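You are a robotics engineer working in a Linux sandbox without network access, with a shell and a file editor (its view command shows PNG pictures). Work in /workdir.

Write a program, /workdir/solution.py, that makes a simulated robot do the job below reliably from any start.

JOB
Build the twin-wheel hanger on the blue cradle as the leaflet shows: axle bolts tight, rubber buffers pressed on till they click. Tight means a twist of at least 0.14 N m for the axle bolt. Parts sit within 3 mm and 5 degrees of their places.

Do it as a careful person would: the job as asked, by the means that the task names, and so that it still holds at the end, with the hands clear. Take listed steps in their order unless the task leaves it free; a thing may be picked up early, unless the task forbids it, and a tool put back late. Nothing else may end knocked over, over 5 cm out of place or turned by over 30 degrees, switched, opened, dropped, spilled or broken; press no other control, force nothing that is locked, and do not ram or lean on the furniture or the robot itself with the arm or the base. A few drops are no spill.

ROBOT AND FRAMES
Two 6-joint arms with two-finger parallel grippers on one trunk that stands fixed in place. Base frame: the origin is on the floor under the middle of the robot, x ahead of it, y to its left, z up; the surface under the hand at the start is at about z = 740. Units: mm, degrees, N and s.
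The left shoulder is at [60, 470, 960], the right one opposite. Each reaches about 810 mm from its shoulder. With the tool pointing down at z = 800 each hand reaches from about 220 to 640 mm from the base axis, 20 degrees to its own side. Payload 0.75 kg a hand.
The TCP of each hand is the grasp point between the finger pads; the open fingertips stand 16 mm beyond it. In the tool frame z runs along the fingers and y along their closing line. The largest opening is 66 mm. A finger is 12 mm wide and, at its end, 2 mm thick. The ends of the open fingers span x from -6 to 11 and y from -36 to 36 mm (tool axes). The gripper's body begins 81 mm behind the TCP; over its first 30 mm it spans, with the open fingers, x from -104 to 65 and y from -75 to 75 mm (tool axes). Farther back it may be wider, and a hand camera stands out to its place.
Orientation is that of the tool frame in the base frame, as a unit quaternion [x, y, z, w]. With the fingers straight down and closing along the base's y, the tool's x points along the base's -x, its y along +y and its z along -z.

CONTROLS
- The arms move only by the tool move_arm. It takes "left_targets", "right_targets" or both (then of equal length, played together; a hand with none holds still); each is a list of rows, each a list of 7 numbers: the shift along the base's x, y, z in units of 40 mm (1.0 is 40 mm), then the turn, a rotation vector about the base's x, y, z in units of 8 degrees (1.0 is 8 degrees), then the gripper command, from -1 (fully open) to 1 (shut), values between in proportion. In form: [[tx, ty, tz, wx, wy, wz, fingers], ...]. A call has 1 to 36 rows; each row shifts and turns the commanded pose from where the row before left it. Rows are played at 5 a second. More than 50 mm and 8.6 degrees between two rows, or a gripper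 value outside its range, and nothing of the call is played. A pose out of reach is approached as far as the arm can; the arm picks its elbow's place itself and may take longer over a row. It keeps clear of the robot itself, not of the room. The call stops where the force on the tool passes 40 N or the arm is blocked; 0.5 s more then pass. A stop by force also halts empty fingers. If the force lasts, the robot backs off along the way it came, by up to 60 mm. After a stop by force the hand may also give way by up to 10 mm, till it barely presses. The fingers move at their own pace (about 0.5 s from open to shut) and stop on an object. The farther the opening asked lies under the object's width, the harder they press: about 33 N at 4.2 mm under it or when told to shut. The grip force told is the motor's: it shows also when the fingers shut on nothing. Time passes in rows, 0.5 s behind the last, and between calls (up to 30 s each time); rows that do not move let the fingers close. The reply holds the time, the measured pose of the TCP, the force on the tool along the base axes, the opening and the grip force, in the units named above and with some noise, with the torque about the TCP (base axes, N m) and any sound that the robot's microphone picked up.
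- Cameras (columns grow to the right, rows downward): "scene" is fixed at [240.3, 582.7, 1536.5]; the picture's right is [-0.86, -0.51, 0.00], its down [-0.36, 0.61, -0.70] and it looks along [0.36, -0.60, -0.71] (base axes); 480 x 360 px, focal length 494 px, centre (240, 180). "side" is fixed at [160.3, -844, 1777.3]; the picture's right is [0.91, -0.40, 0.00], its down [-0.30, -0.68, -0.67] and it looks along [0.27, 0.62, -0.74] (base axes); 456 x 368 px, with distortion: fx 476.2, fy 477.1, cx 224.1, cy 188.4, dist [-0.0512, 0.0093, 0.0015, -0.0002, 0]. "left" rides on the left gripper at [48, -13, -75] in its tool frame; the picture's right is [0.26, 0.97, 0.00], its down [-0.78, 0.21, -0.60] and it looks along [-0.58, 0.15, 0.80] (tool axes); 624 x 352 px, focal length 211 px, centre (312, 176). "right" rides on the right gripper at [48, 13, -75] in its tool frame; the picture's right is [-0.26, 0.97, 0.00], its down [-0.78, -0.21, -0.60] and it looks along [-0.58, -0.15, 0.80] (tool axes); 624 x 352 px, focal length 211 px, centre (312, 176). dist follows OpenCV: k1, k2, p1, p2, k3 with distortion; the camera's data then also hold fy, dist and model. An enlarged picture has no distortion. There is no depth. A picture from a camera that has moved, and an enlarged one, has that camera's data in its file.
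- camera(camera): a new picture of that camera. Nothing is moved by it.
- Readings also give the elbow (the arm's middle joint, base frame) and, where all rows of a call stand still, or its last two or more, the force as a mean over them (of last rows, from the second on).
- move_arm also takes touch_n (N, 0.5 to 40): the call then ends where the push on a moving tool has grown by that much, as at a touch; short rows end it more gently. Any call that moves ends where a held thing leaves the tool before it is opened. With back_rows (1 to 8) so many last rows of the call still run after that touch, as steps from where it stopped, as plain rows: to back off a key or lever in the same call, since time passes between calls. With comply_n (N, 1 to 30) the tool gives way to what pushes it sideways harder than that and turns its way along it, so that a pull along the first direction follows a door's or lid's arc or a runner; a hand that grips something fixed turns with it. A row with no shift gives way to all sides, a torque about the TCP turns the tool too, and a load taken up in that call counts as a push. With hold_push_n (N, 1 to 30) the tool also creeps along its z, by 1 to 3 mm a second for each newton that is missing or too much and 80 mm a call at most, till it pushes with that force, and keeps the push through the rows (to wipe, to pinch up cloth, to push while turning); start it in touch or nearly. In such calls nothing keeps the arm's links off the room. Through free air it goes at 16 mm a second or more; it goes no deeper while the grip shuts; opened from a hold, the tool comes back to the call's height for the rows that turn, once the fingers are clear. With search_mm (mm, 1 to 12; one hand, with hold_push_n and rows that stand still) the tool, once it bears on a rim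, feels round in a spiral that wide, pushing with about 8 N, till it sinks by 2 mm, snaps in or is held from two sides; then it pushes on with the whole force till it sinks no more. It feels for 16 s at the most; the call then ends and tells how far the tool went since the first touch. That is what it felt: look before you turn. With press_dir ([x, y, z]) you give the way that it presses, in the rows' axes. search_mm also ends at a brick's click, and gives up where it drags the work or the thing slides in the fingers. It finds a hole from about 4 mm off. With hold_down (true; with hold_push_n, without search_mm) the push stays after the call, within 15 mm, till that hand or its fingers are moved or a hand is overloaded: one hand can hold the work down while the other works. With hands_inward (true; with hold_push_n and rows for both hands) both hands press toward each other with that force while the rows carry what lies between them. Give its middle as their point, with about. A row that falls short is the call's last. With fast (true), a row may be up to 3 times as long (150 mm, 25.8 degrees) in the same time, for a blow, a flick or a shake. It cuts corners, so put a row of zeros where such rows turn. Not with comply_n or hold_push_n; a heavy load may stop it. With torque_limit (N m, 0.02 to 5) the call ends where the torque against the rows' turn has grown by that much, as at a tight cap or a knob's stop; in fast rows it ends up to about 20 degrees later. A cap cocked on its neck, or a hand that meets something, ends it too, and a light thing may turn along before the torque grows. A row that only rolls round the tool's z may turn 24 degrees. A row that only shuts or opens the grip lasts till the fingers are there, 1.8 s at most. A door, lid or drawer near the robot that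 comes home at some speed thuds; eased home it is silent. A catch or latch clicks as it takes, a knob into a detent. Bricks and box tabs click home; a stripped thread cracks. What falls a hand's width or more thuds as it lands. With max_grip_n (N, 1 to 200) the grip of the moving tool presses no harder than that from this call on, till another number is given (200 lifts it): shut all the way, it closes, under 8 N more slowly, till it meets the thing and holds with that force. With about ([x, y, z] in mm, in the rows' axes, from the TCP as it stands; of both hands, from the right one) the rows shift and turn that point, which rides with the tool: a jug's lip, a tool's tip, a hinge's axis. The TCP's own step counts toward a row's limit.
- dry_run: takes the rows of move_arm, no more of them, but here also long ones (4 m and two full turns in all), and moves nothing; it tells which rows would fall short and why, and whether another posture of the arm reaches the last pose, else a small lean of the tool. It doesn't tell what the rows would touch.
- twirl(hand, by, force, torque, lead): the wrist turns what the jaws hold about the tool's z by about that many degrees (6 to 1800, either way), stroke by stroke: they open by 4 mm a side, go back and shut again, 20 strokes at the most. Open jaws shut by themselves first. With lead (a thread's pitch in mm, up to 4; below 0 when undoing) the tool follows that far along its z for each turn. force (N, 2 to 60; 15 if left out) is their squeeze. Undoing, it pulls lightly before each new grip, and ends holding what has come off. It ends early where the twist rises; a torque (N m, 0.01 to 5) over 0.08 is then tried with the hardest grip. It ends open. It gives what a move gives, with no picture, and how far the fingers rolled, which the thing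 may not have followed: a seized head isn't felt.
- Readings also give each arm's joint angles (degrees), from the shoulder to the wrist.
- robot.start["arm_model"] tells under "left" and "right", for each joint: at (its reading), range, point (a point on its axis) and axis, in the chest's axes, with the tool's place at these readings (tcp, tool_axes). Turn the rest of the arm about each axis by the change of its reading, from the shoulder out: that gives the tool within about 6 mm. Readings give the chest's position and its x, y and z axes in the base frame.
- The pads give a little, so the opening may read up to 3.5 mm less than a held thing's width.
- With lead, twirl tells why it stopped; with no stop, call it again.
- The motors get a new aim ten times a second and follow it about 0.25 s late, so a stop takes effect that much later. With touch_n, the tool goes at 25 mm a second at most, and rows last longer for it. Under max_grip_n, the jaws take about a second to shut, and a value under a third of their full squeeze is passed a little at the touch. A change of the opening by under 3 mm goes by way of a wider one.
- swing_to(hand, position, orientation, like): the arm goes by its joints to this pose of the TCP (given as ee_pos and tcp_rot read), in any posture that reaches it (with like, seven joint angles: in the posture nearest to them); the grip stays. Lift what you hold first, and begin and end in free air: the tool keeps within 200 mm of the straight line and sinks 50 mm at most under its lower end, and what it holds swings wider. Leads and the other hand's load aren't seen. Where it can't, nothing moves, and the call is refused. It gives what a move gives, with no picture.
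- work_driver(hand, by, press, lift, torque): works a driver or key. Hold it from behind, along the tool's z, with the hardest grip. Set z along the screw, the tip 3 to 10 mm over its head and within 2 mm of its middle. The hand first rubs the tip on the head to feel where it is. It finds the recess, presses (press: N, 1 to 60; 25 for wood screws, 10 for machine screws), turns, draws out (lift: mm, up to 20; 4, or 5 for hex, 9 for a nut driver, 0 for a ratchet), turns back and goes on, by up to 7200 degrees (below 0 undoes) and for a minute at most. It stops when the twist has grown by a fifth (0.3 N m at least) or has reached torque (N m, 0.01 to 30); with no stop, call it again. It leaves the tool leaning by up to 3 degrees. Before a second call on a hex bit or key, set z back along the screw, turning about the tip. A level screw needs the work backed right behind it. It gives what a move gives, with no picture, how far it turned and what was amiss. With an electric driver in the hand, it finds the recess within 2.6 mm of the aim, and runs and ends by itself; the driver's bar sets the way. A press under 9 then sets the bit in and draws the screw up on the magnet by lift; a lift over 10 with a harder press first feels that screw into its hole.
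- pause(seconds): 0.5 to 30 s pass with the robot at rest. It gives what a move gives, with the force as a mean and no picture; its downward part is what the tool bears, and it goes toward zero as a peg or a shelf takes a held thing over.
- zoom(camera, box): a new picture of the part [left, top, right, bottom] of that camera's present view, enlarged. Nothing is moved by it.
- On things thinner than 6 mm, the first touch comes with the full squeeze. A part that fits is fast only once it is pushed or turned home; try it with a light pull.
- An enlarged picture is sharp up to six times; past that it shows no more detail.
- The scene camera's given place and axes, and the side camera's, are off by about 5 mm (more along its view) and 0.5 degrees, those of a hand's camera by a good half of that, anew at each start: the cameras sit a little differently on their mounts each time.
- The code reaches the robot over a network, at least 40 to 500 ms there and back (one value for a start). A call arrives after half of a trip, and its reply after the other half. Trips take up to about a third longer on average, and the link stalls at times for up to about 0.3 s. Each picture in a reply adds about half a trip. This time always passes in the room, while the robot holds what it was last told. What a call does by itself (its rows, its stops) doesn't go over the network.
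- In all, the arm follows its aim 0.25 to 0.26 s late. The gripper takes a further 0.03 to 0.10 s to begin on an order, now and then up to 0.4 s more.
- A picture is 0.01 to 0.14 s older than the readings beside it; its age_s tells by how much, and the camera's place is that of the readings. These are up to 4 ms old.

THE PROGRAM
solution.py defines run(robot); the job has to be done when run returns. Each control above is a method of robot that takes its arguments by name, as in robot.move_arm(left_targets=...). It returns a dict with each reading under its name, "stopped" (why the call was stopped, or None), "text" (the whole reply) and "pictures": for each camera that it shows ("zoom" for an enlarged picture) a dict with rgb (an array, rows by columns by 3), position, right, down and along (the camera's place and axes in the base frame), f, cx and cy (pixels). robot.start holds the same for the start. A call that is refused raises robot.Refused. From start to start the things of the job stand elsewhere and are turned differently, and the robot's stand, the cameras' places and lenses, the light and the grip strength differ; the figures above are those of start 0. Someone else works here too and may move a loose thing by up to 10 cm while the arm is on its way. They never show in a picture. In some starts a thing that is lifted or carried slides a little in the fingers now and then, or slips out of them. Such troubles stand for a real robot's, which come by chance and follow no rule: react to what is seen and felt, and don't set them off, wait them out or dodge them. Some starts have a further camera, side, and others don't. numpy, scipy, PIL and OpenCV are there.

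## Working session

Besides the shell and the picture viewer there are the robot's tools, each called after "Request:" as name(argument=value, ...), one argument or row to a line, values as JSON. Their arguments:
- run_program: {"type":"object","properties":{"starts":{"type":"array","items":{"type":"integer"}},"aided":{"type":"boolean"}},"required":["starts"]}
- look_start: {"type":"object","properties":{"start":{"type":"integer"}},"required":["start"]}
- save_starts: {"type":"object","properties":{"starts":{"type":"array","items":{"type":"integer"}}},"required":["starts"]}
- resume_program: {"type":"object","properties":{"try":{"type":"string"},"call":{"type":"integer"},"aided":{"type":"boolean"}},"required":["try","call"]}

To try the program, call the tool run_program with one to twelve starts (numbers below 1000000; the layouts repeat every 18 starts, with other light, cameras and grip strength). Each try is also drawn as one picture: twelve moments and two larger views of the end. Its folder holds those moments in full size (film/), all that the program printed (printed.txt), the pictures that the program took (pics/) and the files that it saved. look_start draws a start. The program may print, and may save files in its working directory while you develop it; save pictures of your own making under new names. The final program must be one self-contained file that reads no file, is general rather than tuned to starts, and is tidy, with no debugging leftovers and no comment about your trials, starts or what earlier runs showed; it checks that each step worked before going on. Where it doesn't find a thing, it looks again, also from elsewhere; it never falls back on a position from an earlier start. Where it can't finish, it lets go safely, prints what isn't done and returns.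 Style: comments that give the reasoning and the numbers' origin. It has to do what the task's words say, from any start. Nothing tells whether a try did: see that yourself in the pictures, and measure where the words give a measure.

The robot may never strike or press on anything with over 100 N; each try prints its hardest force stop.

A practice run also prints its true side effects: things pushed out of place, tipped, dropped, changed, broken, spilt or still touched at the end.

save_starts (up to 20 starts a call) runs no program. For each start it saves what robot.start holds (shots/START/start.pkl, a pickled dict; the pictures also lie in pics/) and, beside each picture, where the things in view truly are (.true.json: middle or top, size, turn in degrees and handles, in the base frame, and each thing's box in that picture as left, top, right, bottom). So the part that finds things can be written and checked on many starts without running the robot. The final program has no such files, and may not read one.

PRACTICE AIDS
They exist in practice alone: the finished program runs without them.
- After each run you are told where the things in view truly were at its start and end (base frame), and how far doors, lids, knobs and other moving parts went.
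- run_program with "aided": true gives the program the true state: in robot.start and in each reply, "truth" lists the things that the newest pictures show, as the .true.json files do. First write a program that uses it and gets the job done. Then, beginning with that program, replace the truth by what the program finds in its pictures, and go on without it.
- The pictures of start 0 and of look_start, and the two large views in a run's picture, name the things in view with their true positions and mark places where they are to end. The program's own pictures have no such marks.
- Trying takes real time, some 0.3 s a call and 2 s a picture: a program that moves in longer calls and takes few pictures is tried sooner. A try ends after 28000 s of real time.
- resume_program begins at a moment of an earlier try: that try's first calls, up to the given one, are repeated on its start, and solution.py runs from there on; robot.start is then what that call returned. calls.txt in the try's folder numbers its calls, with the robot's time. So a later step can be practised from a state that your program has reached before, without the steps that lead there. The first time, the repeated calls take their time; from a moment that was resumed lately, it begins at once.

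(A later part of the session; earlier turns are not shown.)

Request:
run_program(
  starts=[108,110,111,113,114,116,117,118,120,122,123,124],
)

```text
start 108: the program ran to its end; ended at 561 s after 310 calls; force stops 0; side effects: none; picture: runs/021_start108/film.png
truly, at the start (base frame, mm): hanger frame middle [592.0, 225.0, 767.0], turned -76.0 degrees; nylon wheel middle [421.0, 29.0, 749.0], turned 155.0 degrees; brass bush middle [598.0, -167.0, 773.0], turned -84.0 degrees; axle washer middle [548.0, -172.0, 770.0], turned -84.0 degrees; nylon wheel middle [410.0, -346.0, 749.0], turned 171.0 degrees; brass bush middle [603.0, -219.0, 773.0], turned -84.0 degrees; axle washer middle [553.0, -224.0, 770.0], turned -84.0 degrees; axle bolt middle [581.0, -300.0, 747.0], turned -135.0 degrees; rubber buffer middle [498.0, -177.0, 769.0], turned -84.0 degrees; axle bolt middle [407.0, -231.0, 747.0], turned -14.0 degrees; rubber buffer middle [503.0, -229.0, 769.0], turned -84.0 degrees; coil spring middle [395.0, -430.0, 751.0], turned -95.0 degrees; nylon guide middle [485.0, -395.0, 753.0], turned -84.0 degrees; axle board middle [575.0, -195.0, 756.0], turned -84.0 degrees; nylon guide middle [475.0, -455.0, 753.0], turned -98.0 degrees
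truly, at the end (base frame, mm): hanger frame middle [533.0, -9.0, 778.0], turned -89.0 degrees; nylon wheel middle [421.0, 29.0, 749.0], turned 155.0 degrees; brass bush middle [598.0, -167.0, 773.0], turned -84.0 degrees; axle washer middle [548.0, -172.0, 770.0], turned -84.0 degrees; nylon wheel middle [410.0, -346.0, 749.0], turned 171.0 degrees; brass bush middle [603.0, -219.0, 773.0], turned -84.0 degrees; axle washer middle [553.0, -224.0, 770.0], turned -84.0 degrees; axle bolt middle [581.0, -300.0, 747.0], turned -135.0 degrees; rubber buffer middle [498.0, -177.0, 769.0], turned -84.0 degrees; axle bolt middle [407.0, -231.0, 747.0], turned -14.0 degrees; rubber buffer middle [503.0, -229.0, 769.0], turned -84.0 degrees; coil spring middle [395.0, -430.0, 751.0], turned -95.0 degrees; anti-jump disc middle [410.0, 450.0, 749.0], turned -90.0 degrees; anti-jump disc middle [395.0, 530.0, 749.0], turned -90.0 degrees; nylon guide middle [475.0, -455.0, 753.0], turned -98.0 degrees; nylon guide middle [485.0, -395.0, 753.0], turned -84.0 degrees
53 put the frame on its pins: the frame is not to be seen in the hand
55 put the frame on its pins: the left arm was stopped in row 4 (left hand): the held thing left the tool; the commanded pose is now the measured one
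118 put the frame on its pins: the frame is not to be found
163 put the frame on its pins: the frame is not to be found
209 put the frame on its pins: the frame is not to be found
255 put the frame on its pins: the frame is not to be found
301 put the frame on its pins: the frame is not to be found
310 Not done: put the frame on its pins; slide in the left wheel; slide in the right wheel; put in the left bush; put in the right bush; lay on the left washer; lay on the right washer; put in the left bolt; tighten the left bolt; put in the right bolt; tighten the right bolt; press on the left buffer; press on the right buffer
310 calls 310 sim 561 real 736

start 110: the program ran to its end; ended at 590 s after 307 calls; force stops 0; side effects: none; picture: runs/021_start110/film.png
truly, at the start (base frame, mm): hanger frame middle [407.0, 341.0, 765.0], turned 47.0 degrees; nylon wheel middle [342.0, 60.0, 749.0], turned -60.0 degrees; brass bush middle [511.0, -54.0, 773.0], turned -86.0 degrees; axle washer middle [462.0, -58.0, 770.0], turned -86.0 degrees; nylon wheel middle [344.0, -194.0, 749.0], turned -64.0 degrees; brass bush middle [515.0, -106.0, 773.0], turned -86.0 degrees; axle washer middle [466.0, -110.0, 770.0], turned -86.0 degrees; axle bolt middle [625.0, -208.0, 747.0], turned 1.0 degrees; rubber buffer middle [412.0, -62.0, 769.0], turned -86.0 degrees; axle bolt middle [468.0, -179.0, 747.0], turned 9.0 degrees; rubber buffer middle [416.0, -113.0, 769.0], turned -86.0 degrees; nylon guide middle [435.0, -295.0, 753.0], turned -84.0 degrees; coil spring middle [345.0, -330.0, 751.0], turned -95.0 degrees; nylon guide middle [425.0, -355.0, 753.0], turned -98.0 degrees; axle board middle [489.0, -82.0, 756.0], turned -86.0 degrees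; frame rest middle [447.0, 368.0, 746.0], turned -159.0 degrees
truly, at the end (base frame, mm): hanger frame middle [456.0, 142.0, 774.0], turned -78.0 degrees; nylon wheel middle [342.0, 60.0, 749.0], turned -60.0 degrees; brass bush middle [511.0, -54.0, 773.0], turned -86.0 degrees; axle washer middle [462.0, -58.0, 770.0], turned -86.0 degrees; nylon wheel middle [344.0, -194.0, 749.0], turned -64.0 degrees; brass bush middle [515.0, -106.0, 773.0], turned -86.0 degrees; axle washer middle [466.0, -110.0, 770.0], turned -86.0 degrees; axle bolt middle [625.0, -208.0, 747.0], turned 1.0 degrees; rubber buffer middle [412.0, -62.0, 769.0], turned -86.0 degrees; axle bolt middle [468.0, -179.0, 747.0], turned 9.0 degrees; rubber buffer middle [416.0, -113.0, 769.0], turned -86.0 degrees; latch bar middle [345.0, -530.0, 746.0], turned -88.0 degrees; anti-jump disc middle [360.0, 550.0, 749.0], turned -90.0 degrees; coil spring middle [345.0, -330.0, 751.0], turned -95.0 degrees; wax pot middle [460.0, 535.0, 763.0], turned -90.0 degrees; nylon guide middle [425.0, -355.0, 753.0], turned -98.0 degrees
40 put the frame on its pins: the left arm was stopped in row 12 (left hand): the held thing left the tool; the commanded pose is now the measured one
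63 put the frame on its pins: the left arm was stopped in row 21 (left hand): the held thing left the tool; the commanded pose is now the measured one
114 put the frame on its pins: the frame is not to be found
160 put the frame on its pins: the frame is not to be found
206 put the frame on its pins: the frame is not to be found
252 put the frame on its pins: the frame is not to be found
298 put the frame on its pins: the frame is not to be found
307 Not done: put the frame on its pins; slide in the left wheel; slide in the right wheel; put in the left bush; put in the right bush; lay on the left washer; lay on the right washer; put in the left bolt; tighten the left bolt; put in the right bolt; tighten the right bolt; press on the left buffer; press on the right buffer
307 calls 307 sim 590 real 729

start 111: the program ran to its end; ended at 259 s after 212 calls; force stops 0; side effects: none; picture: runs/021_start111/film.png
truly, at the start (base frame, mm): hanger frame middle [494.0, 213.0, 766.0], turned -18.0 degrees; nylon wheel middle [313.0, 0.0, 749.0], turned -154.0 degrees; brass bush middle [508.0, -252.0, 773.0], turned -93.0 degrees; axle washer middle [458.0, -249.0, 770.0], turned -93.0 degrees; nylon wheel middle [309.0, -369.0, 749.0], turned -146.0 degrees; brass bush middle [505.0, -304.0, 773.0], turned -93.0 degrees; axle washer middle [455.0, -301.0, 770.0], turned -93.0 degrees; axle bolt middle [494.0, -192.0, 747.0], turned -95.0 degrees; rubber buffer middle [408.0, -246.0, 769.0], turned -93.0 degrees; axle bolt middle [608.0, -166.0, 747.0], turned 102.0 degrees; rubber buffer middle [405.0, -298.0, 769.0], turned -93.0 degrees; coil spring middle [345.0, -480.0, 751.0], turned -95.0 degrees; nylon guide middle [435.0, -445.0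, 753.0], turned -84.0 degrees; nylon guide middle [425.0, -505.0, 753.0], turned -98.0 degrees; axle board middle [481.0, -277.0, 756.0], turned -93.0 degrees; latch plate middle [545.0, -485.0, 749.0], turned -87.0 degrees
truly, at the end (base frame, mm): hanger frame middle [515.0, 182.0, 768.0], turned -17.0 degrees; nylon wheel middle [313.0, 0.0, 749.0], turned -154.0 degrees; brass bush middle [508.0, -252.0, 773.0], turned -93.0 degrees; axle washer middle [458.0, -249.0, 770.0], turned -93.0 degrees; nylon wheel middle [309.0, -369.0, 749.0], turned -146.0 degrees; brass bush middle [505.0, -304.0, 773.0], turned -93.0 degrees; axle washer middle [455.0, -301.0, 770.0], turned -93.0 degrees; axle bolt middle [494.0, -192.0, 747.0], turned -95.0 degrees; rubber buffer middle [408.0, -246.0, 769.0], turned -93.0 degrees; axle bolt middle [608.0, -166.0, 747.0], turned 102.0 degrees; rubber buffer middle [405.0, -298.0, 769.0], turned -93.0 degrees; coil spring middle [345.0, -480.0, 751.0], turned -95.0 degrees; anti-jump disc middle [345.0, 480.0, 749.0], turned -90.0 degrees; nylon guide middle [425.0, -505.0, 753.0], turned -98.0 degrees; nylon guide middle [435.0, -445.0, 753.0], turned -84.0 degrees; anti-jump disc middle [360.0, 400.0, 749.0], turned -90.0 degrees
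48 put the frame on its pins: the left arm was stopped in row 6 (left hand): the held thing left the tool; the commanded pose is now the measured one
72 put the frame on its pins: the left arm was stopped in row 5 (left hand): the held thing left the tool; the commanded pose is now the measured one
96 put the frame on its pins: the left arm was stopped in row 5 (left hand): the held thing left the tool; the commanded pose is now the measured one
123 put the frame on its pins: the left arm was stopped in row 5 (left hand): the held thing left the tool; the commanded pose is now the measured one
151 put the frame on its pins: the left arm was stopped in row 6 (left hand): the held thing left the tool; the commanded pose is now the measured one
178 put the frame on its pins: the left arm was stopped in row 5 (left hand): the held thing left the tool; the commanded pose is now the measured one
203 put the frame on its pins: the left arm was stopped in row 5 (left hand): the held thing left the tool; the commanded pose is now the measured one
212 Not done: put the frame on its pins; slide in the left wheel; slide in the right wheel; put in the left bush; put in the right bush; lay on the left washer; lay on the right washer; put in the left bolt; tighten the left bolt; put in the right bolt; tighten the right bolt; press on the left buffer; press on the right buffer
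212 calls 212 sim 259 real 398

start 113: the program ran to its end; ended at 245 s after 253 calls; force stops 0; side effects: none; picture: runs/021_start113/film.png
truly, at the start (base frame, mm): hanger frame middle [374.0, 264.0, 765.0], turned 52.0 degrees; nylon wheel middle [318.0, 45.0, 749.0], turned -171.0 degrees; brass bush middle [565.0, -157.0, 773.0], turned -83.0 degrees; axle washer middle [515.0, -163.0, 770.0], turned -83.0 degrees; nylon wheel middle [362.0, -92.0, 749.0], turned 1.0 degrees; brass bush middle [571.0, -209.0, 773.0], turned -83.0 degrees; axle washer middle [521.0, -214.0, 770.0], turned -83.0 degrees; axle bolt middle [298.0, -187.0, 747.0], turned 35.0 degrees; rubber buffer middle [466.0, -168.0, 769.0], turned -83.0 degrees; axle bolt middle [596.0, -17.0, 747.0], turned 18.0 degrees; rubber buffer middle [472.0, -220.0, 769.0], turned -83.0 degrees; nylon guide middle [435.0, -345.0, 753.0], turned -84.0 degrees; coil spring middle [345.0, -380.0, 751.0], turned -95.0 degrees; nylon guide middle [425.0, -405.0, 753.0], turned -98.0 degrees; axle board middle [543.0, -186.0, 756.0], turned -83.0 degrees; latch plate middle [545.0, -385.0, 749.0], turned -87.0 degrees
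truly, at the end (base frame, mm): hanger frame middle [385.0, 307.0, 763.0], turned 50.0 degrees; nylon wheel middle [318.0, 45.0, 749.0], turned -171.0 degrees; brass bush middle [565.0, -157.0, 773.0], turned -83.0 degrees; axle washer middle [515.0, -163.0, 770.0], turned -83.0 degrees; nylon wheel middle [362.0, -92.0, 749.0], turned 1.0 degrees; brass bush middle [571.0, -209.0, 773.0], turned -83.0 degrees; axle washer middle [521.0, -214.0, 770.0], turned -83.0 degrees; axle bolt middle [298.0, -187.0, 747.0], turned 35.0 degrees; rubber buffer middle [466.0, -168.0, 769.0], turned -83.0 degrees; axle bolt middle [596.0, -17.0, 747.0], turned 18.0 degrees; rubber buffer middle [472.0, -220.0, 769.0], turned -83.0 degrees; anti-jump disc middle [360.0, 500.0, 749.0], turned -90.0 degrees; coil spring middle [345.0, -380.0, 751.0], turned -95.0 degrees; latch bar middle [345.0, -580.0, 746.0], turned -88.0 degrees; anti-jump disc middle [345.0, 580.0, 749.0], turned -90.0 degrees; wax pot middle [460.0, 485.0, 763.0], turned -90.0 degrees
67 put the frame on its pins: the left arm was stopped in row 5 (left hand): the held thing left the tool; the commanded pose is now the measured one
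95 put the frame on its pins: the left arm was stopped in row 4 (left hand): the held thing left the tool; the commanded pose is now the measured one
125 put the frame on its pins: the left arm was stopped in row 4 (left hand): the held thing left the tool; the commanded pose is now the measured one
155 put the frame on its pins: the left arm was stopped in row 4 (left hand): the held thing left the tool; the commanded pose is now the measured one
183 put the frame on its pins: the left arm was stopped in row 4 (left hand): the held thing left the tool; the commanded pose is now the measured one
214 put the frame on its pins: the left arm was stopped in row 5 (left hand): the held thing left the tool; the commanded pose is now the measured one
243 put the frame on its pins: the left arm was stopped in row 2 (left hand): the held thing left the tool; the commanded pose is now the measured one
253 Not done: put the frame on its pins; slide in the left wheel; slide in the right wheel; put in the left bush; put in the right bush; lay on the left washer; lay on the right washer; put in the left bolt; tighten the left bolt; put in the right bolt; tighten the right bolt; press on the left buffer; press on the right buffer
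253 calls 253 sim 245 real 435

start 114: the program ran to its end; ended at 233 s after 161 calls; force stops 0; side effects: none; picture: runs/021_start114/film.png
truly, at the start (base frame, mm): hanger frame middle [525.0, 257.0, 766.0], turned 94.0 degrees; nylon wheel middle [381.0, -158.0, 749.0], turned 8.0 degrees; brass bush middle [566.0, -193.0, 773.0], turned -91.0 degrees; axle washer middle [516.0, -192.0, 770.0], turned -91.0 degrees; nylon wheel middle [373.0, -260.0, 749.0], turned 69.0 degrees; brass bush middle [565.0, -245.0, 773.0], turned -91.0 degrees; axle washer middle [515.0, -244.0, 770.0], turned -91.0 degrees; axle bolt middle [676.0, -91.0, 747.0], turned -32.0 degrees; rubber buffer middle [466.0, -192.0, 769.0], turned -91.0 degrees; axle bolt middle [660.0, -342.0, 747.0], turned -106.0 degrees; rubber buffer middle [465.0, -244.0, 769.0], turned -91.0 degrees; coil spring middle [395.0, -430.0, 751.0], turned -95.0 degrees; nylon guide middle [485.0, -395.0, 753.0], turned -84.0 degrees; nylon guide middle [475.0, -455.0, 753.0], turned -98.0 degrees; axle board middle [541.0, -218.0, 756.0], turned -91.0 degrees; frame rest middle [496.0, 258.0, 746.0], turned -158.0 degrees
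truly, at the end (base frame, mm): hanger frame middle [531.0, 30.0, 776.0], turned -84.0 degrees; nylon wheel middle [381.0, -158.0, 749.0], turned 8.0 degrees; brass bush middle [566.0, -193.0, 773.0], turned -91.0 degrees; axle washer middle [516.0, -192.0, 770.0], turned -91.0 degrees; nylon wheel middle [373.0, -260.0, 749.0], turned 69.0 degrees; brass bush middle [565.0, -245.0, 773.0], turned -91.0 degrees; axle washer middle [515.0, -244.0, 770.0], turned -91.0 degrees; axle bolt middle [676.0, -91.0, 747.0], turned -32.0 degrees; rubber buffer middle [466.0, -192.0, 769.0], turned -91.0 degrees; axle bolt middle [660.0, -342.0, 747.0], turned -106.0 degrees; rubber buffer middle [465.0, -244.0, 769.0], turned -91.0 degrees; frame rest middle [496.0, 258.0, 746.0], turned -158.0 degrees; coil spring middle [395.0, -430.0, 751.0], turned -95.0 degrees; nylon guide middle [475.0, -455.0, 753.0], turned -98.0 degrees; nylon guide middle [485.0, -395.0, 753.0], turned -84.0 degrees; latch bar middle [395.0, -630.0, 746.0], turned -88.0 degrees
99 put the frame on its pins: the frame does not go onto its pins
101 put the frame on its pins: the left arm did not get where it was sent
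103 put the frame on its pins: the left arm did not get where it was sent
105 put the frame on its pins: the left arm did not get where it was sent
135 put the frame on its pins: the left arm did not get where it was sent
151 put the frame on its pins: the left arm did not get where it was sent
153 put the frame on its pins: the left arm did not get where it was sent
155 the left arm did not get where it was sent
156 the left arm did not get where it was sent
157 the left arm was stopped in row 5 (left hand): the arm was blocked; the commanded pose is now the measured one
161 Not done: put the frame on its pins; slide in the left wheel; slide in the right wheel; put in the left bush; put in the right bush; lay on the left washer; lay on the right washer; put in the left bolt; tighten the left bolt; put in the right bolt; tighten the right bolt; press on the left buffer; press on the right buffer
161 calls 161 sim 233 real 331

start 116: the program ran to its end; ended at 962 s after 839 calls; force stops 0; side effects: tw bolt1 is still touched; picture: runs/021_start116/film.png
truly, at the start (base frame, mm): hanger frame middle [519.0, 212.0, 766.0], turned 174.0 degrees; nylon wheel middle [343.0, -165.0, 749.0], turned -58.0 degrees; brass bush middle [540.0, -194.0, 773.0], turned -91.0 degrees; axle washer middle [490.0, -194.0, 770.0], turned -91.0 degrees; nylon wheel middle [318.0, -268.0, 749.0], turned -159.0 degrees; brass bush middle [539.0, -246.0, 773.0], turned -91.0 degrees; axle washer middle [489.0, -246.0, 770.0], turned -91.0 degrees; axle bolt middle [613.0, -331.0, 747.0], turned 166.0 degrees; rubber buffer middle [440.0, -193.0, 769.0], turned -91.0 degrees; axle bolt middle [602.0, 12.0, 747.0], turned -35.0 degrees; rubber buffer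 middle [439.0, -245.0, 769.0], turned -91.0 degrees; nylon guide middle [435.0, -395.0, 753.0], turned -84.0 degrees; coil spring middle [345.0, -430.0, 751.0], turned -95.0 degrees; nylon guide middle [425.0, -455.0, 753.0], turned -98.0 degrees; axle board middle [514.0, -220.0, 756.0], turned -91.0 degrees; frame rest middle [544.0, 215.0, 746.0], turned -163.0 degrees
truly, at the end (base frame, mm): hanger frame middle [486.0, 0.0, 770.0], turned -91.0 degrees; nylon wheel middle [535.0, 50.0, 769.0], turned -24.0 degrees; brass bush middle [535.0, 49.0, 773.0], turned -75.0 degrees; axle washer middle [535.0, 49.0, 788.0], turned -15.0 degrees; nylon wheel middle [534.0, -51.0, 769.0], turned -30.0 degrees; brass bush middle [534.0, -51.0, 773.0], turned -3.0 degrees; axle washer middle [534.0, -50.0, 788.0], turned 20.0 degrees; axle bolt middle [613.0, -331.0, 747.0], turned 166.0 degrees; rubber buffer middle [440.0, -193.0, 769.0], turned -91.0 degrees; axle bolt middle [535.0, 49.0, 782.0], turned 14.0 degrees; rubber buffer middle [439.0, -245.0, 769.0], turned -91.0 degrees; frame rest middle [544.0, 215.0, 746.0], turned -163.0 degrees; leaflet middle [787.0, 44.0, 873.0], turned -92.0 degrees; coil spring middle [345.0, -430.0, 751.0], turned -95.0 degrees; nylon guide middle [425.0, -455.0, 753.0], turned -98.0 degrees; axle board middle [514.0, -220.0, 756.0], turned -91.0 degrees
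108 put the frame on its pins: the frame does not go onto its pins
325 put in the left bush: the bush does not go in
386 put in the left bush: the bush does not go in
481 put in the left bush: the bush does not go in
539 put in the left bush: the bush does not go in
839 follow:760 < tighten:1792 < run:1846 < dev:1926 < run:1922 TypeError: can't multiply sequence by non-int of type 'numpy.bool'
839 calls 839 sim 962 real 1452

start 117: the program ran to its end; ended at 449 s after 319 calls; force stops 0; side effects: none; picture: runs/021_start117/film.png
truly, at the start (base frame, mm): hanger frame middle [445.0, 238.0, 761.0], turned 67.0 degrees; nylon wheel middle [310.0, 9.0, 749.0], turned 135.0 degrees; brass bush middle [482.0, -203.0, 773.0], turned -73.0 degrees; axle washer middle [434.0, -218.0, 770.0], turned -73.0 degrees; nylon wheel middle [284.0, -297.0, 749.0], turned -13.0 degrees; brass bush middle [497.0, -253.0, 773.0], turned -73.0 degrees; axle washer middle [449.0, -268.0, 770.0], turned -73.0 degrees; axle bolt middle [341.0, -110.0, 747.0], turned -171.0 degrees; rubber buffer middle [386.0, -233.0, 769.0], turned -73.0 degrees; axle bolt middle [584.0, -36.0, 747.0], turned -165.0 degrees; rubber buffer middle [402.0, -282.0, 769.0], turned -73.0 degrees; nylon guide middle [385.0, -395.0, 753.0], turned -84.0 degrees; nylon guide middle [375.0, -455.0, 753.0], turned -98.0 degrees; latch plate middle [495.0, -435.0, 749.0], turned -87.0 degrees; axle board middle [466.0, -235.0, 756.0], turned -73.0 degrees; frame rest middle [364.0, 244.0, 746.0], turned 161.0 degrees
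truly, at the end (base frame, mm): hanger frame middle [441.0, -13.0, 777.0], turned -92.0 degrees; nylon wheel middle [310.0, 9.0, 749.0], turned 135.0 degrees; brass bush middle [482.0, -203.0, 773.0], turned -73.0 degrees; axle washer middle [434.0, -218.0, 770.0], turned -73.0 degrees; nylon wheel middle [284.0, -297.0, 749.0], turned -13.0 degrees; brass bush middle [497.0, -253.0, 773.0], turned -73.0 degrees; axle washer middle [449.0, -268.0, 770.0], turned -73.0 degrees; axle bolt middle [341.0, -110.0, 747.0], turned -171.0 degrees; rubber buffer middle [386.0, -233.0, 769.0], turned -73.0 degrees; axle bolt middle [584.0, -36.0, 747.0], turned -165.0 degrees; rubber buffer middle [402.0, -282.0, 769.0], turned -73.0 degrees; anti-jump disc middle [310.0, 450.0, 749.0], turned -90.0 degrees; coil spring middle [295.0, -430.0, 751.0], turned -95.0 degrees; nylon guide middle [375.0, -455.0, 753.0], turned -98.0 degrees; anti-jump disc middle [295.0, 530.0, 749.0], turned -90.0 degrees; wax pot middle [410.0, 435.0, 763.0], turned -90.0 degrees
94 put the frame on its pins: the frame does not sit on its pins
112 put the frame on its pins: the frame is not to be seen in the hand
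114 put the frame on its pins: the left arm was stopped in row 4 (left hand): the held thing left the tool; the commanded pose is now the measured one
173 put the frame on its pins: the frame is not to be found
218 put the frame on its pins: the frame is not to be found
264 put the frame on its pins: the frame is not to be found
310 put the frame on its pins: the frame is not to be found
319 Not done: put the frame on its pins; slide in the left wheel; slide in the right wheel; put in the left bush; put in the right bush; lay on the left washer; lay on the right washer; put in the left bolt; tighten the left bolt; put in the right bolt; tighten the right bolt; press on the left buffer; press on the right buffer
319 calls 319 sim 449 real 640

start 118: the program ran to its end; ended at 886 s after 682 calls; force stops 0; side effects: none; picture: runs/021_start118/film.png
truly, at the start (base frame, mm): hanger frame middle [410.0, 296.0, 766.0], turned -172.0 degrees; nylon wheel middle [395.0, 73.0, 749.0], turned -31.0 degrees; brass bush middle [590.0, -149.0, 773.0], turned -90.0 degrees; axle washer middle [540.0, -149.0, 770.0], turned -90.0 degrees; nylon wheel middle [417.0, -296.0, 749.0], turned 114.0 degrees; brass bush middle [590.0, -201.0, 773.0], turned -90.0 degrees; axle washer middle [540.0, -201.0, 770.0], turned -90.0 degrees; axle bolt middle [723.0, -187.0, 747.0], turned -15.0 degrees; rubber buffer middle [490.0, -149.0, 769.0], turned -90.0 degrees; axle bolt middle [597.0, -82.0, 747.0], turned -83.0 degrees; rubber buffer middle [490.0, -201.0, 769.0], turned -90.0 degrees; coil spring middle [395.0, -380.0, 751.0], turned -95.0 degrees; frame rest middle [409.0, 304.0, 746.0], turned -172.0 degrees; nylon guide middle [485.0, -345.0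, 753.0], turned -84.0 degrees; axle board middle [565.0, -175.0, 756.0], turned -90.0 degrees; nylon guide middle [475.0, -405.0, 753.0], turned -98.0 degrees
truly, at the end (base frame, mm): hanger frame middle [537.0, 49.0, 770.0], turned -91.0 degrees; nylon wheel middle [586.0, 98.0, 769.0], turned 98.0 degrees; brass bush middle [586.0, 98.0, 773.0], turned -89.0 degrees; axle washer middle [540.0, -149.0, 770.0], turned -90.0 degrees; nylon wheel middle [584.0, -2.0, 769.0], turned -23.0 degrees; brass bush middle [584.0, -2.0, 773.0], turned -15.0 degrees; axle washer middle [540.0, -201.0, 770.0], turned -90.0 degrees; axle bolt middle [723.0, -187.0, 747.0], turned -15.0 degrees; rubber buffer middle [490.0, -149.0, 769.0], turned -90.0 degrees; axle bolt middle [597.0, -82.0, 747.0], turned -83.0 degrees; rubber buffer middle [490.0, -201.0, 769.0], turned -90.0 degrees; anti-jump disc middle [410.0, 500.0, 749.0], turned -90.0 degrees; coil spring middle [395.0, -380.0, 751.0], turned -95.0 degrees; latch bar middle [395.0, -580.0, 746.0], turned -88.0 degrees; anti-jump disc middle [395.0, 580.0, 749.0], turned -90.0 degrees; nylon guide middle [475.0, -405.0, 753.0], turned -98.0 degrees
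67 put the frame on its pins: the frame does not sit on its pins
351 put in the right bush: the bush does not go in
396 put in the right bush: the bush is not where it was expected
459 put in the right bush: no bush is to be found
513 put in the right bush: no bush is to be found
565 put in the right bush: no bush is to be found
619 put in the right bush: no bush is to be found
673 put in the right bush: no bush is to be found
682 Not done: put in the right bush; lay on the left washer; lay on the right washer; put in the left bolt; tighten the left bolt; put in the right bolt; tighten the right bolt; press on the left buffer; press on the right buffer
682 calls 682 sim 886 real 1188

start 120: the program ran to its end; ended at 1104 s after 727 calls; force stops 0; side effects: none; picture: runs/021_start120/film.png
truly, at the start (base frame, mm): hanger frame middle [473.0, 327.0, 766.0], turned -62.0 degrees; nylon wheel middle [358.0, 111.0, 749.0], turned 163.0 degrees; brass bush middle [540.0, -99.0, 773.0], turned -90.0 degrees; axle washer middle [490.0, -99.0, 770.0], turned -90.0 degrees; nylon wheel middle [344.0, -77.0, 749.0], turned 7.0 degrees; brass bush middle [540.0, -151.0, 773.0], turned -90.0 degrees; axle washer middle [490.0, -151.0, 770.0], turned -90.0 degrees; axle bolt middle [566.0, -208.0, 747.0], turned 25.0 degrees; rubber buffer middle [440.0, -99.0, 769.0], turned -90.0 degrees; axle bolt middle [593.0, -11.0, 747.0], turned 168.0 degrees; rubber buffer middle [440.0, -151.0, 769.0], turned -90.0 degrees; nylon guide middle [435.0, -295.0, 753.0], turned -84.0 degrees; coil spring middle [345.0, -330.0, 751.0], turned -95.0 degrees; nylon guide middle [425.0, -355.0, 753.0], turned -98.0 degrees; axle board middle [515.0, -125.0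, 756.0], turned -90.0 degrees; latch plate middle [545.0, -335.0, 749.0], turned -87.0 degrees
truly, at the end (base frame, mm): hanger frame middle [487.0, 100.0, 770.0], turned -89.0 degrees; nylon wheel middle [536.0, 150.0, 769.0], turned 48.0 degrees; brass bush middle [535.0, 151.0, 773.0], turned -71.0 degrees; axle washer middle [488.0, -100.0, 770.0], turned -90.0 degrees; nylon wheel middle [536.0, 50.0, 769.0], turned 19.0 degrees; brass bush middle [536.0, 50.0, 773.0], turned -126.0 degrees; axle washer middle [488.0, -152.0, 770.0], turned -90.0 degrees; axle bolt middle [566.0, -208.0, 747.0], turned 25.0 degrees; rubber buffer middle [438.0, -99.0, 769.0], turned -91.0 degrees; axle bolt middle [593.0, -11.0, 747.0], turned 168.0 degrees; rubber buffer middle [438.0, -151.0, 769.0], turned -90.0 degrees; latch bar middle [345.0, -530.0, 746.0], turned -88.0 degrees; anti-jump disc middle [360.0, 550.0, 749.0], turned -90.0 degrees; wax pot middle [460.0, 535.0, 763.0], turned -90.0 degrees; coil spring middle [345.0, -330.0, 751.0], turned -95.0 degrees; nylon guide middle [425.0, -355.0, 753.0], turned -98.0 degrees
317 put in the right bush: the bush is not where it was expected
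388 put in the right bush: no bush is to be found
453 put in the right bush: no bush is to be found
520 put in the right bush: no bush is to be found
585 put in the right bush: no bush is to be found
651 put in the right bush: no bush is to be found
718 put in the right bush: no bush is to be found
727 Not done: put in the right bush; lay on the left washer; lay on the right washer; put in the left bolt; tighten the left bolt; put in the right bolt; tighten the right bolt; press on the left buffer; press on the right buffer
727 calls 727 sim 1103 real 1423

start 122: the program ran to its end; ended at 234 s after 200 calls; force stops 0; side effects: none; picture: runs/021_start122/film.png
truly, at the start (base frame, mm): hanger frame middle [448.0, 411.0, 766.0], turned 141.0 degrees; nylon wheel middle [330.0, 93.0, 749.0], turned -90.0 degrees; brass bush middle [548.0, -40.0, 773.0], turned -89.0 degrees; axle washer middle [498.0, -40.0, 770.0], turned -89.0 degrees; nylon wheel middle [431.0, -172.0, 749.0], turned 98.0 degrees; brass bush middle [549.0, -92.0, 773.0], turned -89.0 degrees; axle washer middle [499.0, -92.0, 770.0], turned -89.0 degrees; axle bolt middle [649.0, -159.0, 747.0], turned 91.0 degrees; rubber buffer middle [448.0, -41.0, 769.0], turned -89.0 degrees; axle bolt middle [294.0, -150.0, 747.0], turned 127.0 degrees; rubber buffer middle [449.0, -93.0, 769.0], turned -89.0 degrees; coil spring middle [345.0, -280.0, 751.0], turned -95.0 degrees; nylon guide middle [435.0, -245.0, 753.0], turned -84.0 degrees; frame rest middle [412.0, 392.0, 746.0], turned 179.0 degrees; nylon guide middle [425.0, -305.0, 753.0], turned -98.0 degrees; axle board middle [523.0, -66.0, 756.0], turned -89.0 degrees
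truly, at the end (base frame, mm): hanger frame middle [424.0, 405.0, 766.0], turned 170.0 degrees; nylon wheel middle [330.0, 93.0, 749.0], turned -90.0 degrees; brass bush middle [548.0, -40.0, 773.0], turned -89.0 degrees; axle washer middle [498.0, -40.0, 770.0], turned -89.0 degrees; nylon wheel middle [431.0, -172.0, 749.0], turned 98.0 degrees; brass bush middle [549.0, -92.0, 773.0], turned -89.0 degrees; axle washer middle [499.0, -92.0, 770.0], turned -89.0 degrees; axle bolt middle [649.0, -159.0, 747.0], turned 91.0 degrees; rubber buffer middle [448.0, -41.0, 769.0], turned -89.0 degrees; axle bolt middle [294.0, -150.0, 747.0], turned 127.0 degrees; rubber buffer middle [449.0, -93.0, 769.0], turned -89.0 degrees; latch bar middle [345.0, -480.0, 746.0], turned -88.0 degrees; anti-jump disc middle [360.0, 600.0, 749.0], turned -90.0 degrees; frame rest middle [413.0, 386.0, 746.0], turned -178.0 degrees; wax pot middle [460.0, 585.0, 763.0], turned -90.0 degrees; coil spring middle [345.0, -280.0, 751.0], turned -95.0 degrees
42 put the frame on its pins: the left arm was stopped in row 5 (left hand): the held thing left the tool; the commanded pose is now the measured one
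69 put the frame on its pins: the left arm was stopped in row 5 (left hand): the held thing left the tool; the commanded pose is now the measured one
93 put the frame on its pins: the left arm was stopped in row 4 (left hand): the held thing left the tool; the commanded pose is now the measured one
118 put the frame on its pins: the left arm was stopped in row 5 (left hand): the held thing left the tool; the commanded pose is now the measured one
143 put the frame on its pins: the left arm was stopped in row 4 (left hand): the held thing left the tool; the commanded pose is now the measured one
167 put the frame on its pins: the left arm was stopped in row 5 (left hand): the held thing left the tool; the commanded pose is now the measured one
191 put the frame on its pins: the left arm was stopped in row 4 (left hand): the held thing left the tool; the commanded pose is now the measured one
200 Not done: put the frame on its pins; slide in the left wheel; slide in the right wheel; put in the left bush; put in the right bush; lay on the left washer; lay on the right washer; put in the left bolt; tighten the left bolt; put in the right bolt; tighten the right bolt; press on the left buffer; press on the right buffer
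200 calls 200 sim 234 real 332

start 123: the program ran to its end; ended at 254 s after 191 calls; force stops 0; side effects: none; picture: runs/021_start123/film.png
truly, at the start (base frame, mm): hanger frame middle [407.0, 387.0, 766.0], turned 166.0 degrees; nylon wheel middle [360.0, 197.0, 749.0], turned -56.0 degrees; brass bush middle [559.0, -100.0, 773.0], turned -90.0 degrees; axle washer middle [509.0, -100.0, 770.0], turned -90.0 degrees; nylon wheel middle [377.0, -208.0, 749.0], turned 105.0 degrees; brass bush middle [560.0, -152.0, 773.0], turned -90.0 degrees; axle washer middle [510.0, -152.0, 770.0], turned -90.0 degrees; axle bolt middle [418.0, -34.0, 747.0], turned -78.0 degrees; rubber buffer middle [459.0, -100.0, 769.0], turned -90.0 degrees; axle bolt middle [347.0, 13.0, 747.0], turned 173.0 degrees; rubber buffer middle [460.0, -152.0, 769.0], turned -90.0 degrees; coil spring middle [345.0, -330.0, 751.0], turned -95.0 degrees; nylon guide middle [435.0, -295.0, 753.0], turned -84.0 degrees; axle board middle [535.0, -126.0, 756.0], turned -90.0 degrees; frame rest middle [367.0, 376.0, 746.0], turned -173.0 degrees; nylon guide middle [425.0, -355.0, 753.0], turned -98.0 degrees
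truly, at the end (base frame, mm): hanger frame middle [361.0, 404.0, 767.0], turned 145.0 degrees; nylon wheel middle [360.0, 197.0, 749.0], turned -56.0 degrees; brass bush middle [559.0, -100.0, 773.0], turned -90.0 degrees; axle washer middle [509.0, -100.0, 770.0], turned -90.0 degrees; nylon wheel middle [377.0, -208.0, 749.0], turned 105.0 degrees; brass bush middle [560.0, -152.0, 773.0], turned -90.0 degrees; axle washer middle [510.0, -152.0, 770.0], turned -90.0 degrees; axle bolt middle [418.0, -34.0, 747.0], turned -78.0 degrees; rubber buffer middle [459.0, -100.0, 769.0], turned -90.0 degrees; axle bolt middle [347.0, 13.0, 747.0], turned 173.0 degrees; rubber buffer middle [460.0, -152.0, 769.0], turned -90.0 degrees; latch bar middle [345.0, -530.0, 746.0], turned -88.0 degrees; frame rest middle [369.0, 375.0, 746.0], turned -172.0 degrees; anti-jump disc middle [360.0, 550.0, 749.0], turned -90.0 degrees; wax pot middle [460.0, 535.0, 763.0], turned -90.0 degrees; coil spring middle [345.0, -330.0, 751.0], turned -95.0 degrees
40 put the frame on its pins: the left arm was stopped in row 6 (left hand): the held thing left the tool; the commanded pose is now the measured one
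68 put the frame on its pins: the left arm was stopped in row 4 (left hand): the held thing left the tool; the commanded pose is now the measured one
90 put the frame on its pins: the left arm was stopped in row 4 (left hand): the held thing left the tool; the commanded pose is now the measured one
113 put the frame on its pins: the left arm was stopped in row 5 (left hand): the held thing left the tool; the commanded pose is now the measured one
138 put the frame on its pins: the left arm was stopped in row 5 (left hand): the held thing left the tool; the commanded pose is now the measured one
160 put the frame on its pins: the left arm was stopped in row 5 (left hand): the held thing left the tool; the commanded pose is now the measured one
182 put the frame on its pins: the left arm was stopped in row 5 (left hand): the held thing left the tool; the commanded pose is now the measured one
191 Not done: put the frame on its pins; slide in the left wheel; slide in the right wheel; put in the left bush; put in the right bush; lay on the left washer; lay on the right washer; put in the left bolt; tighten the left bolt; put in the right bolt; tighten the right bolt; press on the left buffer; press on the right buffer
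191 calls 191 sim 254 real 352

start 124: the program ran to its end; ended at 488 s after 355 calls; force stops 0; side effects: none; picture: runs/021_start124/film.png
truly, at the start (base frame, mm): hanger frame middle [427.0, 180.0, 764.0], turned -14.0 degrees; nylon wheel middle [609.0, -149.0, 749.0], turned 127.0 degrees; brass bush middle [532.0, -258.0, 773.0], turned -88.0 degrees; axle washer middle [482.0, -260.0, 770.0], turned -88.0 degrees; nylon wheel middle [354.0, -74.0, 749.0], turned -120.0 degrees; brass bush middle [534.0, -310.0, 773.0], turned -88.0 degrees; axle washer middle [484.0, -312.0, 770.0], turned -88.0 degrees; axle bolt middle [365.0, -407.0, 747.0], turned 70.0 degrees; rubber buffer middle [432.0, -262.0, 769.0], turned -88.0 degrees; axle bolt middle [488.0, -181.0, 747.0], turned -79.0 degrees; rubber buffer middle [434.0, -314.0, 769.0], turned -88.0 degrees; frame rest middle [396.0, 165.0, 746.0], turned -164.0 degrees; nylon guide middle [435.0, -445.0, 753.0], turned -84.0 degrees; coil spring middle [345.0, -480.0, 751.0], turned -95.0 degrees; nylon guide middle [425.0, -505.0, 753.0], turned -98.0 degrees; axle board middle [508.0, -285.0, 756.0], turned -88.0 degrees
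truly, at the end (base frame, mm): hanger frame middle [491.0, -42.0, 778.0], turned -89.0 degrees; nylon wheel middle [609.0, -149.0, 749.0], turned 127.0 degrees; brass bush middle [532.0, -258.0, 773.0], turned -88.0 degrees; axle washer middle [482.0, -260.0, 770.0], turned -88.0 degrees; nylon wheel middle [354.0, -74.0, 749.0], turned -120.0 degrees; brass bush middle [534.0, -310.0, 773.0], turned -88.0 degrees; axle washer middle [484.0, -312.0, 770.0], turned -88.0 degrees; axle bolt middle [365.0, -407.0, 747.0], turned 70.0 degrees; rubber buffer middle [432.0, -262.0, 769.0], turned -88.0 degrees; axle bolt middle [488.0, -181.0, 747.0], turned -79.0 degrees; rubber buffer middle [434.0, -314.0, 769.0], turned -88.0 degrees; coil spring middle [345.0, -480.0, 751.0], turned -95.0 degrees; anti-jump disc middle [345.0, 480.0, 749.0], turned -90.0 degrees; anti-jump disc middle [360.0, 400.0, 749.0], turned -90.0 degrees; nylon guide middle [425.0, -505.0, 753.0], turned -98.0 degrees; nylon guide middle [435.0, -445.0, 753.0], turned -84.0 degrees
78 put the frame on its pins: the frame does not sit on its pins
101 put the frame on its pins: the frame is not to be seen in the hand
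105 put the frame on its pins: the right arm was stopped in row 4 (right hand): the held thing left the tool; the commanded pose is now the measured one
201 put the frame on its pins: the frame is not to be found
254 put the frame on its pins: the frame is not to be found
300 put the frame on its pins: the frame is not to be found
346 put the frame on its pins: the frame is not to be found
355 Not done: put the frame on its pins; slide in the left wheel; slide in the right wheel; put in the left bush; put in the right bush; lay on the left washer; lay on the right washer; put in the left bolt; tighten the left bolt; put in the right bolt; tighten the right bolt; press on the left buffer; press on the right buffer
355 calls 355 sim 488 real 755
```

```bash
cd /workdir && ls && wc -l src/*.py dev/*.py && ls runs | tail -20
```

```text
dev
pics
runs
shots
solution.py
src
start0
    84 src/a_math.py
   153 src/b_shapes.py
   247 src/c_vision.py
   101 src/d_things.py
   294 src/e_arm.py
   128 src/f_find.py
   129 src/g_plan.py
   192 src/h_bench.py
   264 src/i_hands.py
   266 src/j_job.py
    15 dev/an1.py
    10 dev/an10.py
     9 dev/an11.py
    11 dev/an12.py
     8 dev/an13.py
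    26 dev/an14.py
     8 dev/an15.py
    19 dev/an16.py
     7 dev/an17.py
    14 dev/an18.py
    19 dev/an19.py
    29 dev/an2.py
     8 dev/an20.py
    18 dev/an21.py
    16 dev/an22.py
    15 dev/an23.py
    21 dev/an3.py
    10 dev/an4.py
     8 dev/an5.py
    11 dev/an6.py
    17 dev/an7.py
     7 dev/an8.py
    22 dev/an9.py
     4 dev/build.py
    38 dev/calib.py
    67 dev/dbg.py
    29 dev/e1.py
     8 dev/ed.py
    37 dev/err1.py
    29 dev/err2.py
    53 dev/fing.py
     8 dev/fits.py
    30 dev/g.py
    54 dev/geo.py
    10 dev/geo2.py
    37 dev/geo3.py
     9 dev/jit.py
    49 dev/kin.py
    24 dev/lay.py
    45 dev/lib.py
    14 dev/mont.py
     8 dev/moves.py
     5 dev/notes.py
    40 dev/off.py
    13 dev/show.py
     5 dev/sv.py
    10 dev/t1.py
    29 dev/t10.py
    58 dev/t2.py
    13 dev/t3.py
    13 dev/t4.py
    38 dev/t5.py
    17 dev/t6.py
    27 dev/t7.py
     8 dev/t8.py
     8 dev/t9.py
     1 dev/x.py
  3024 total
013_start9
014_start0
015_start0
016_start0
017_start0
018_start0
019_start0
020_start0
021_start108
021_start110
021_start111
021_start113
021_start114
021_start116
021_start117
021_start118
021_start120
021_start122
021_start123
021_start124
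```

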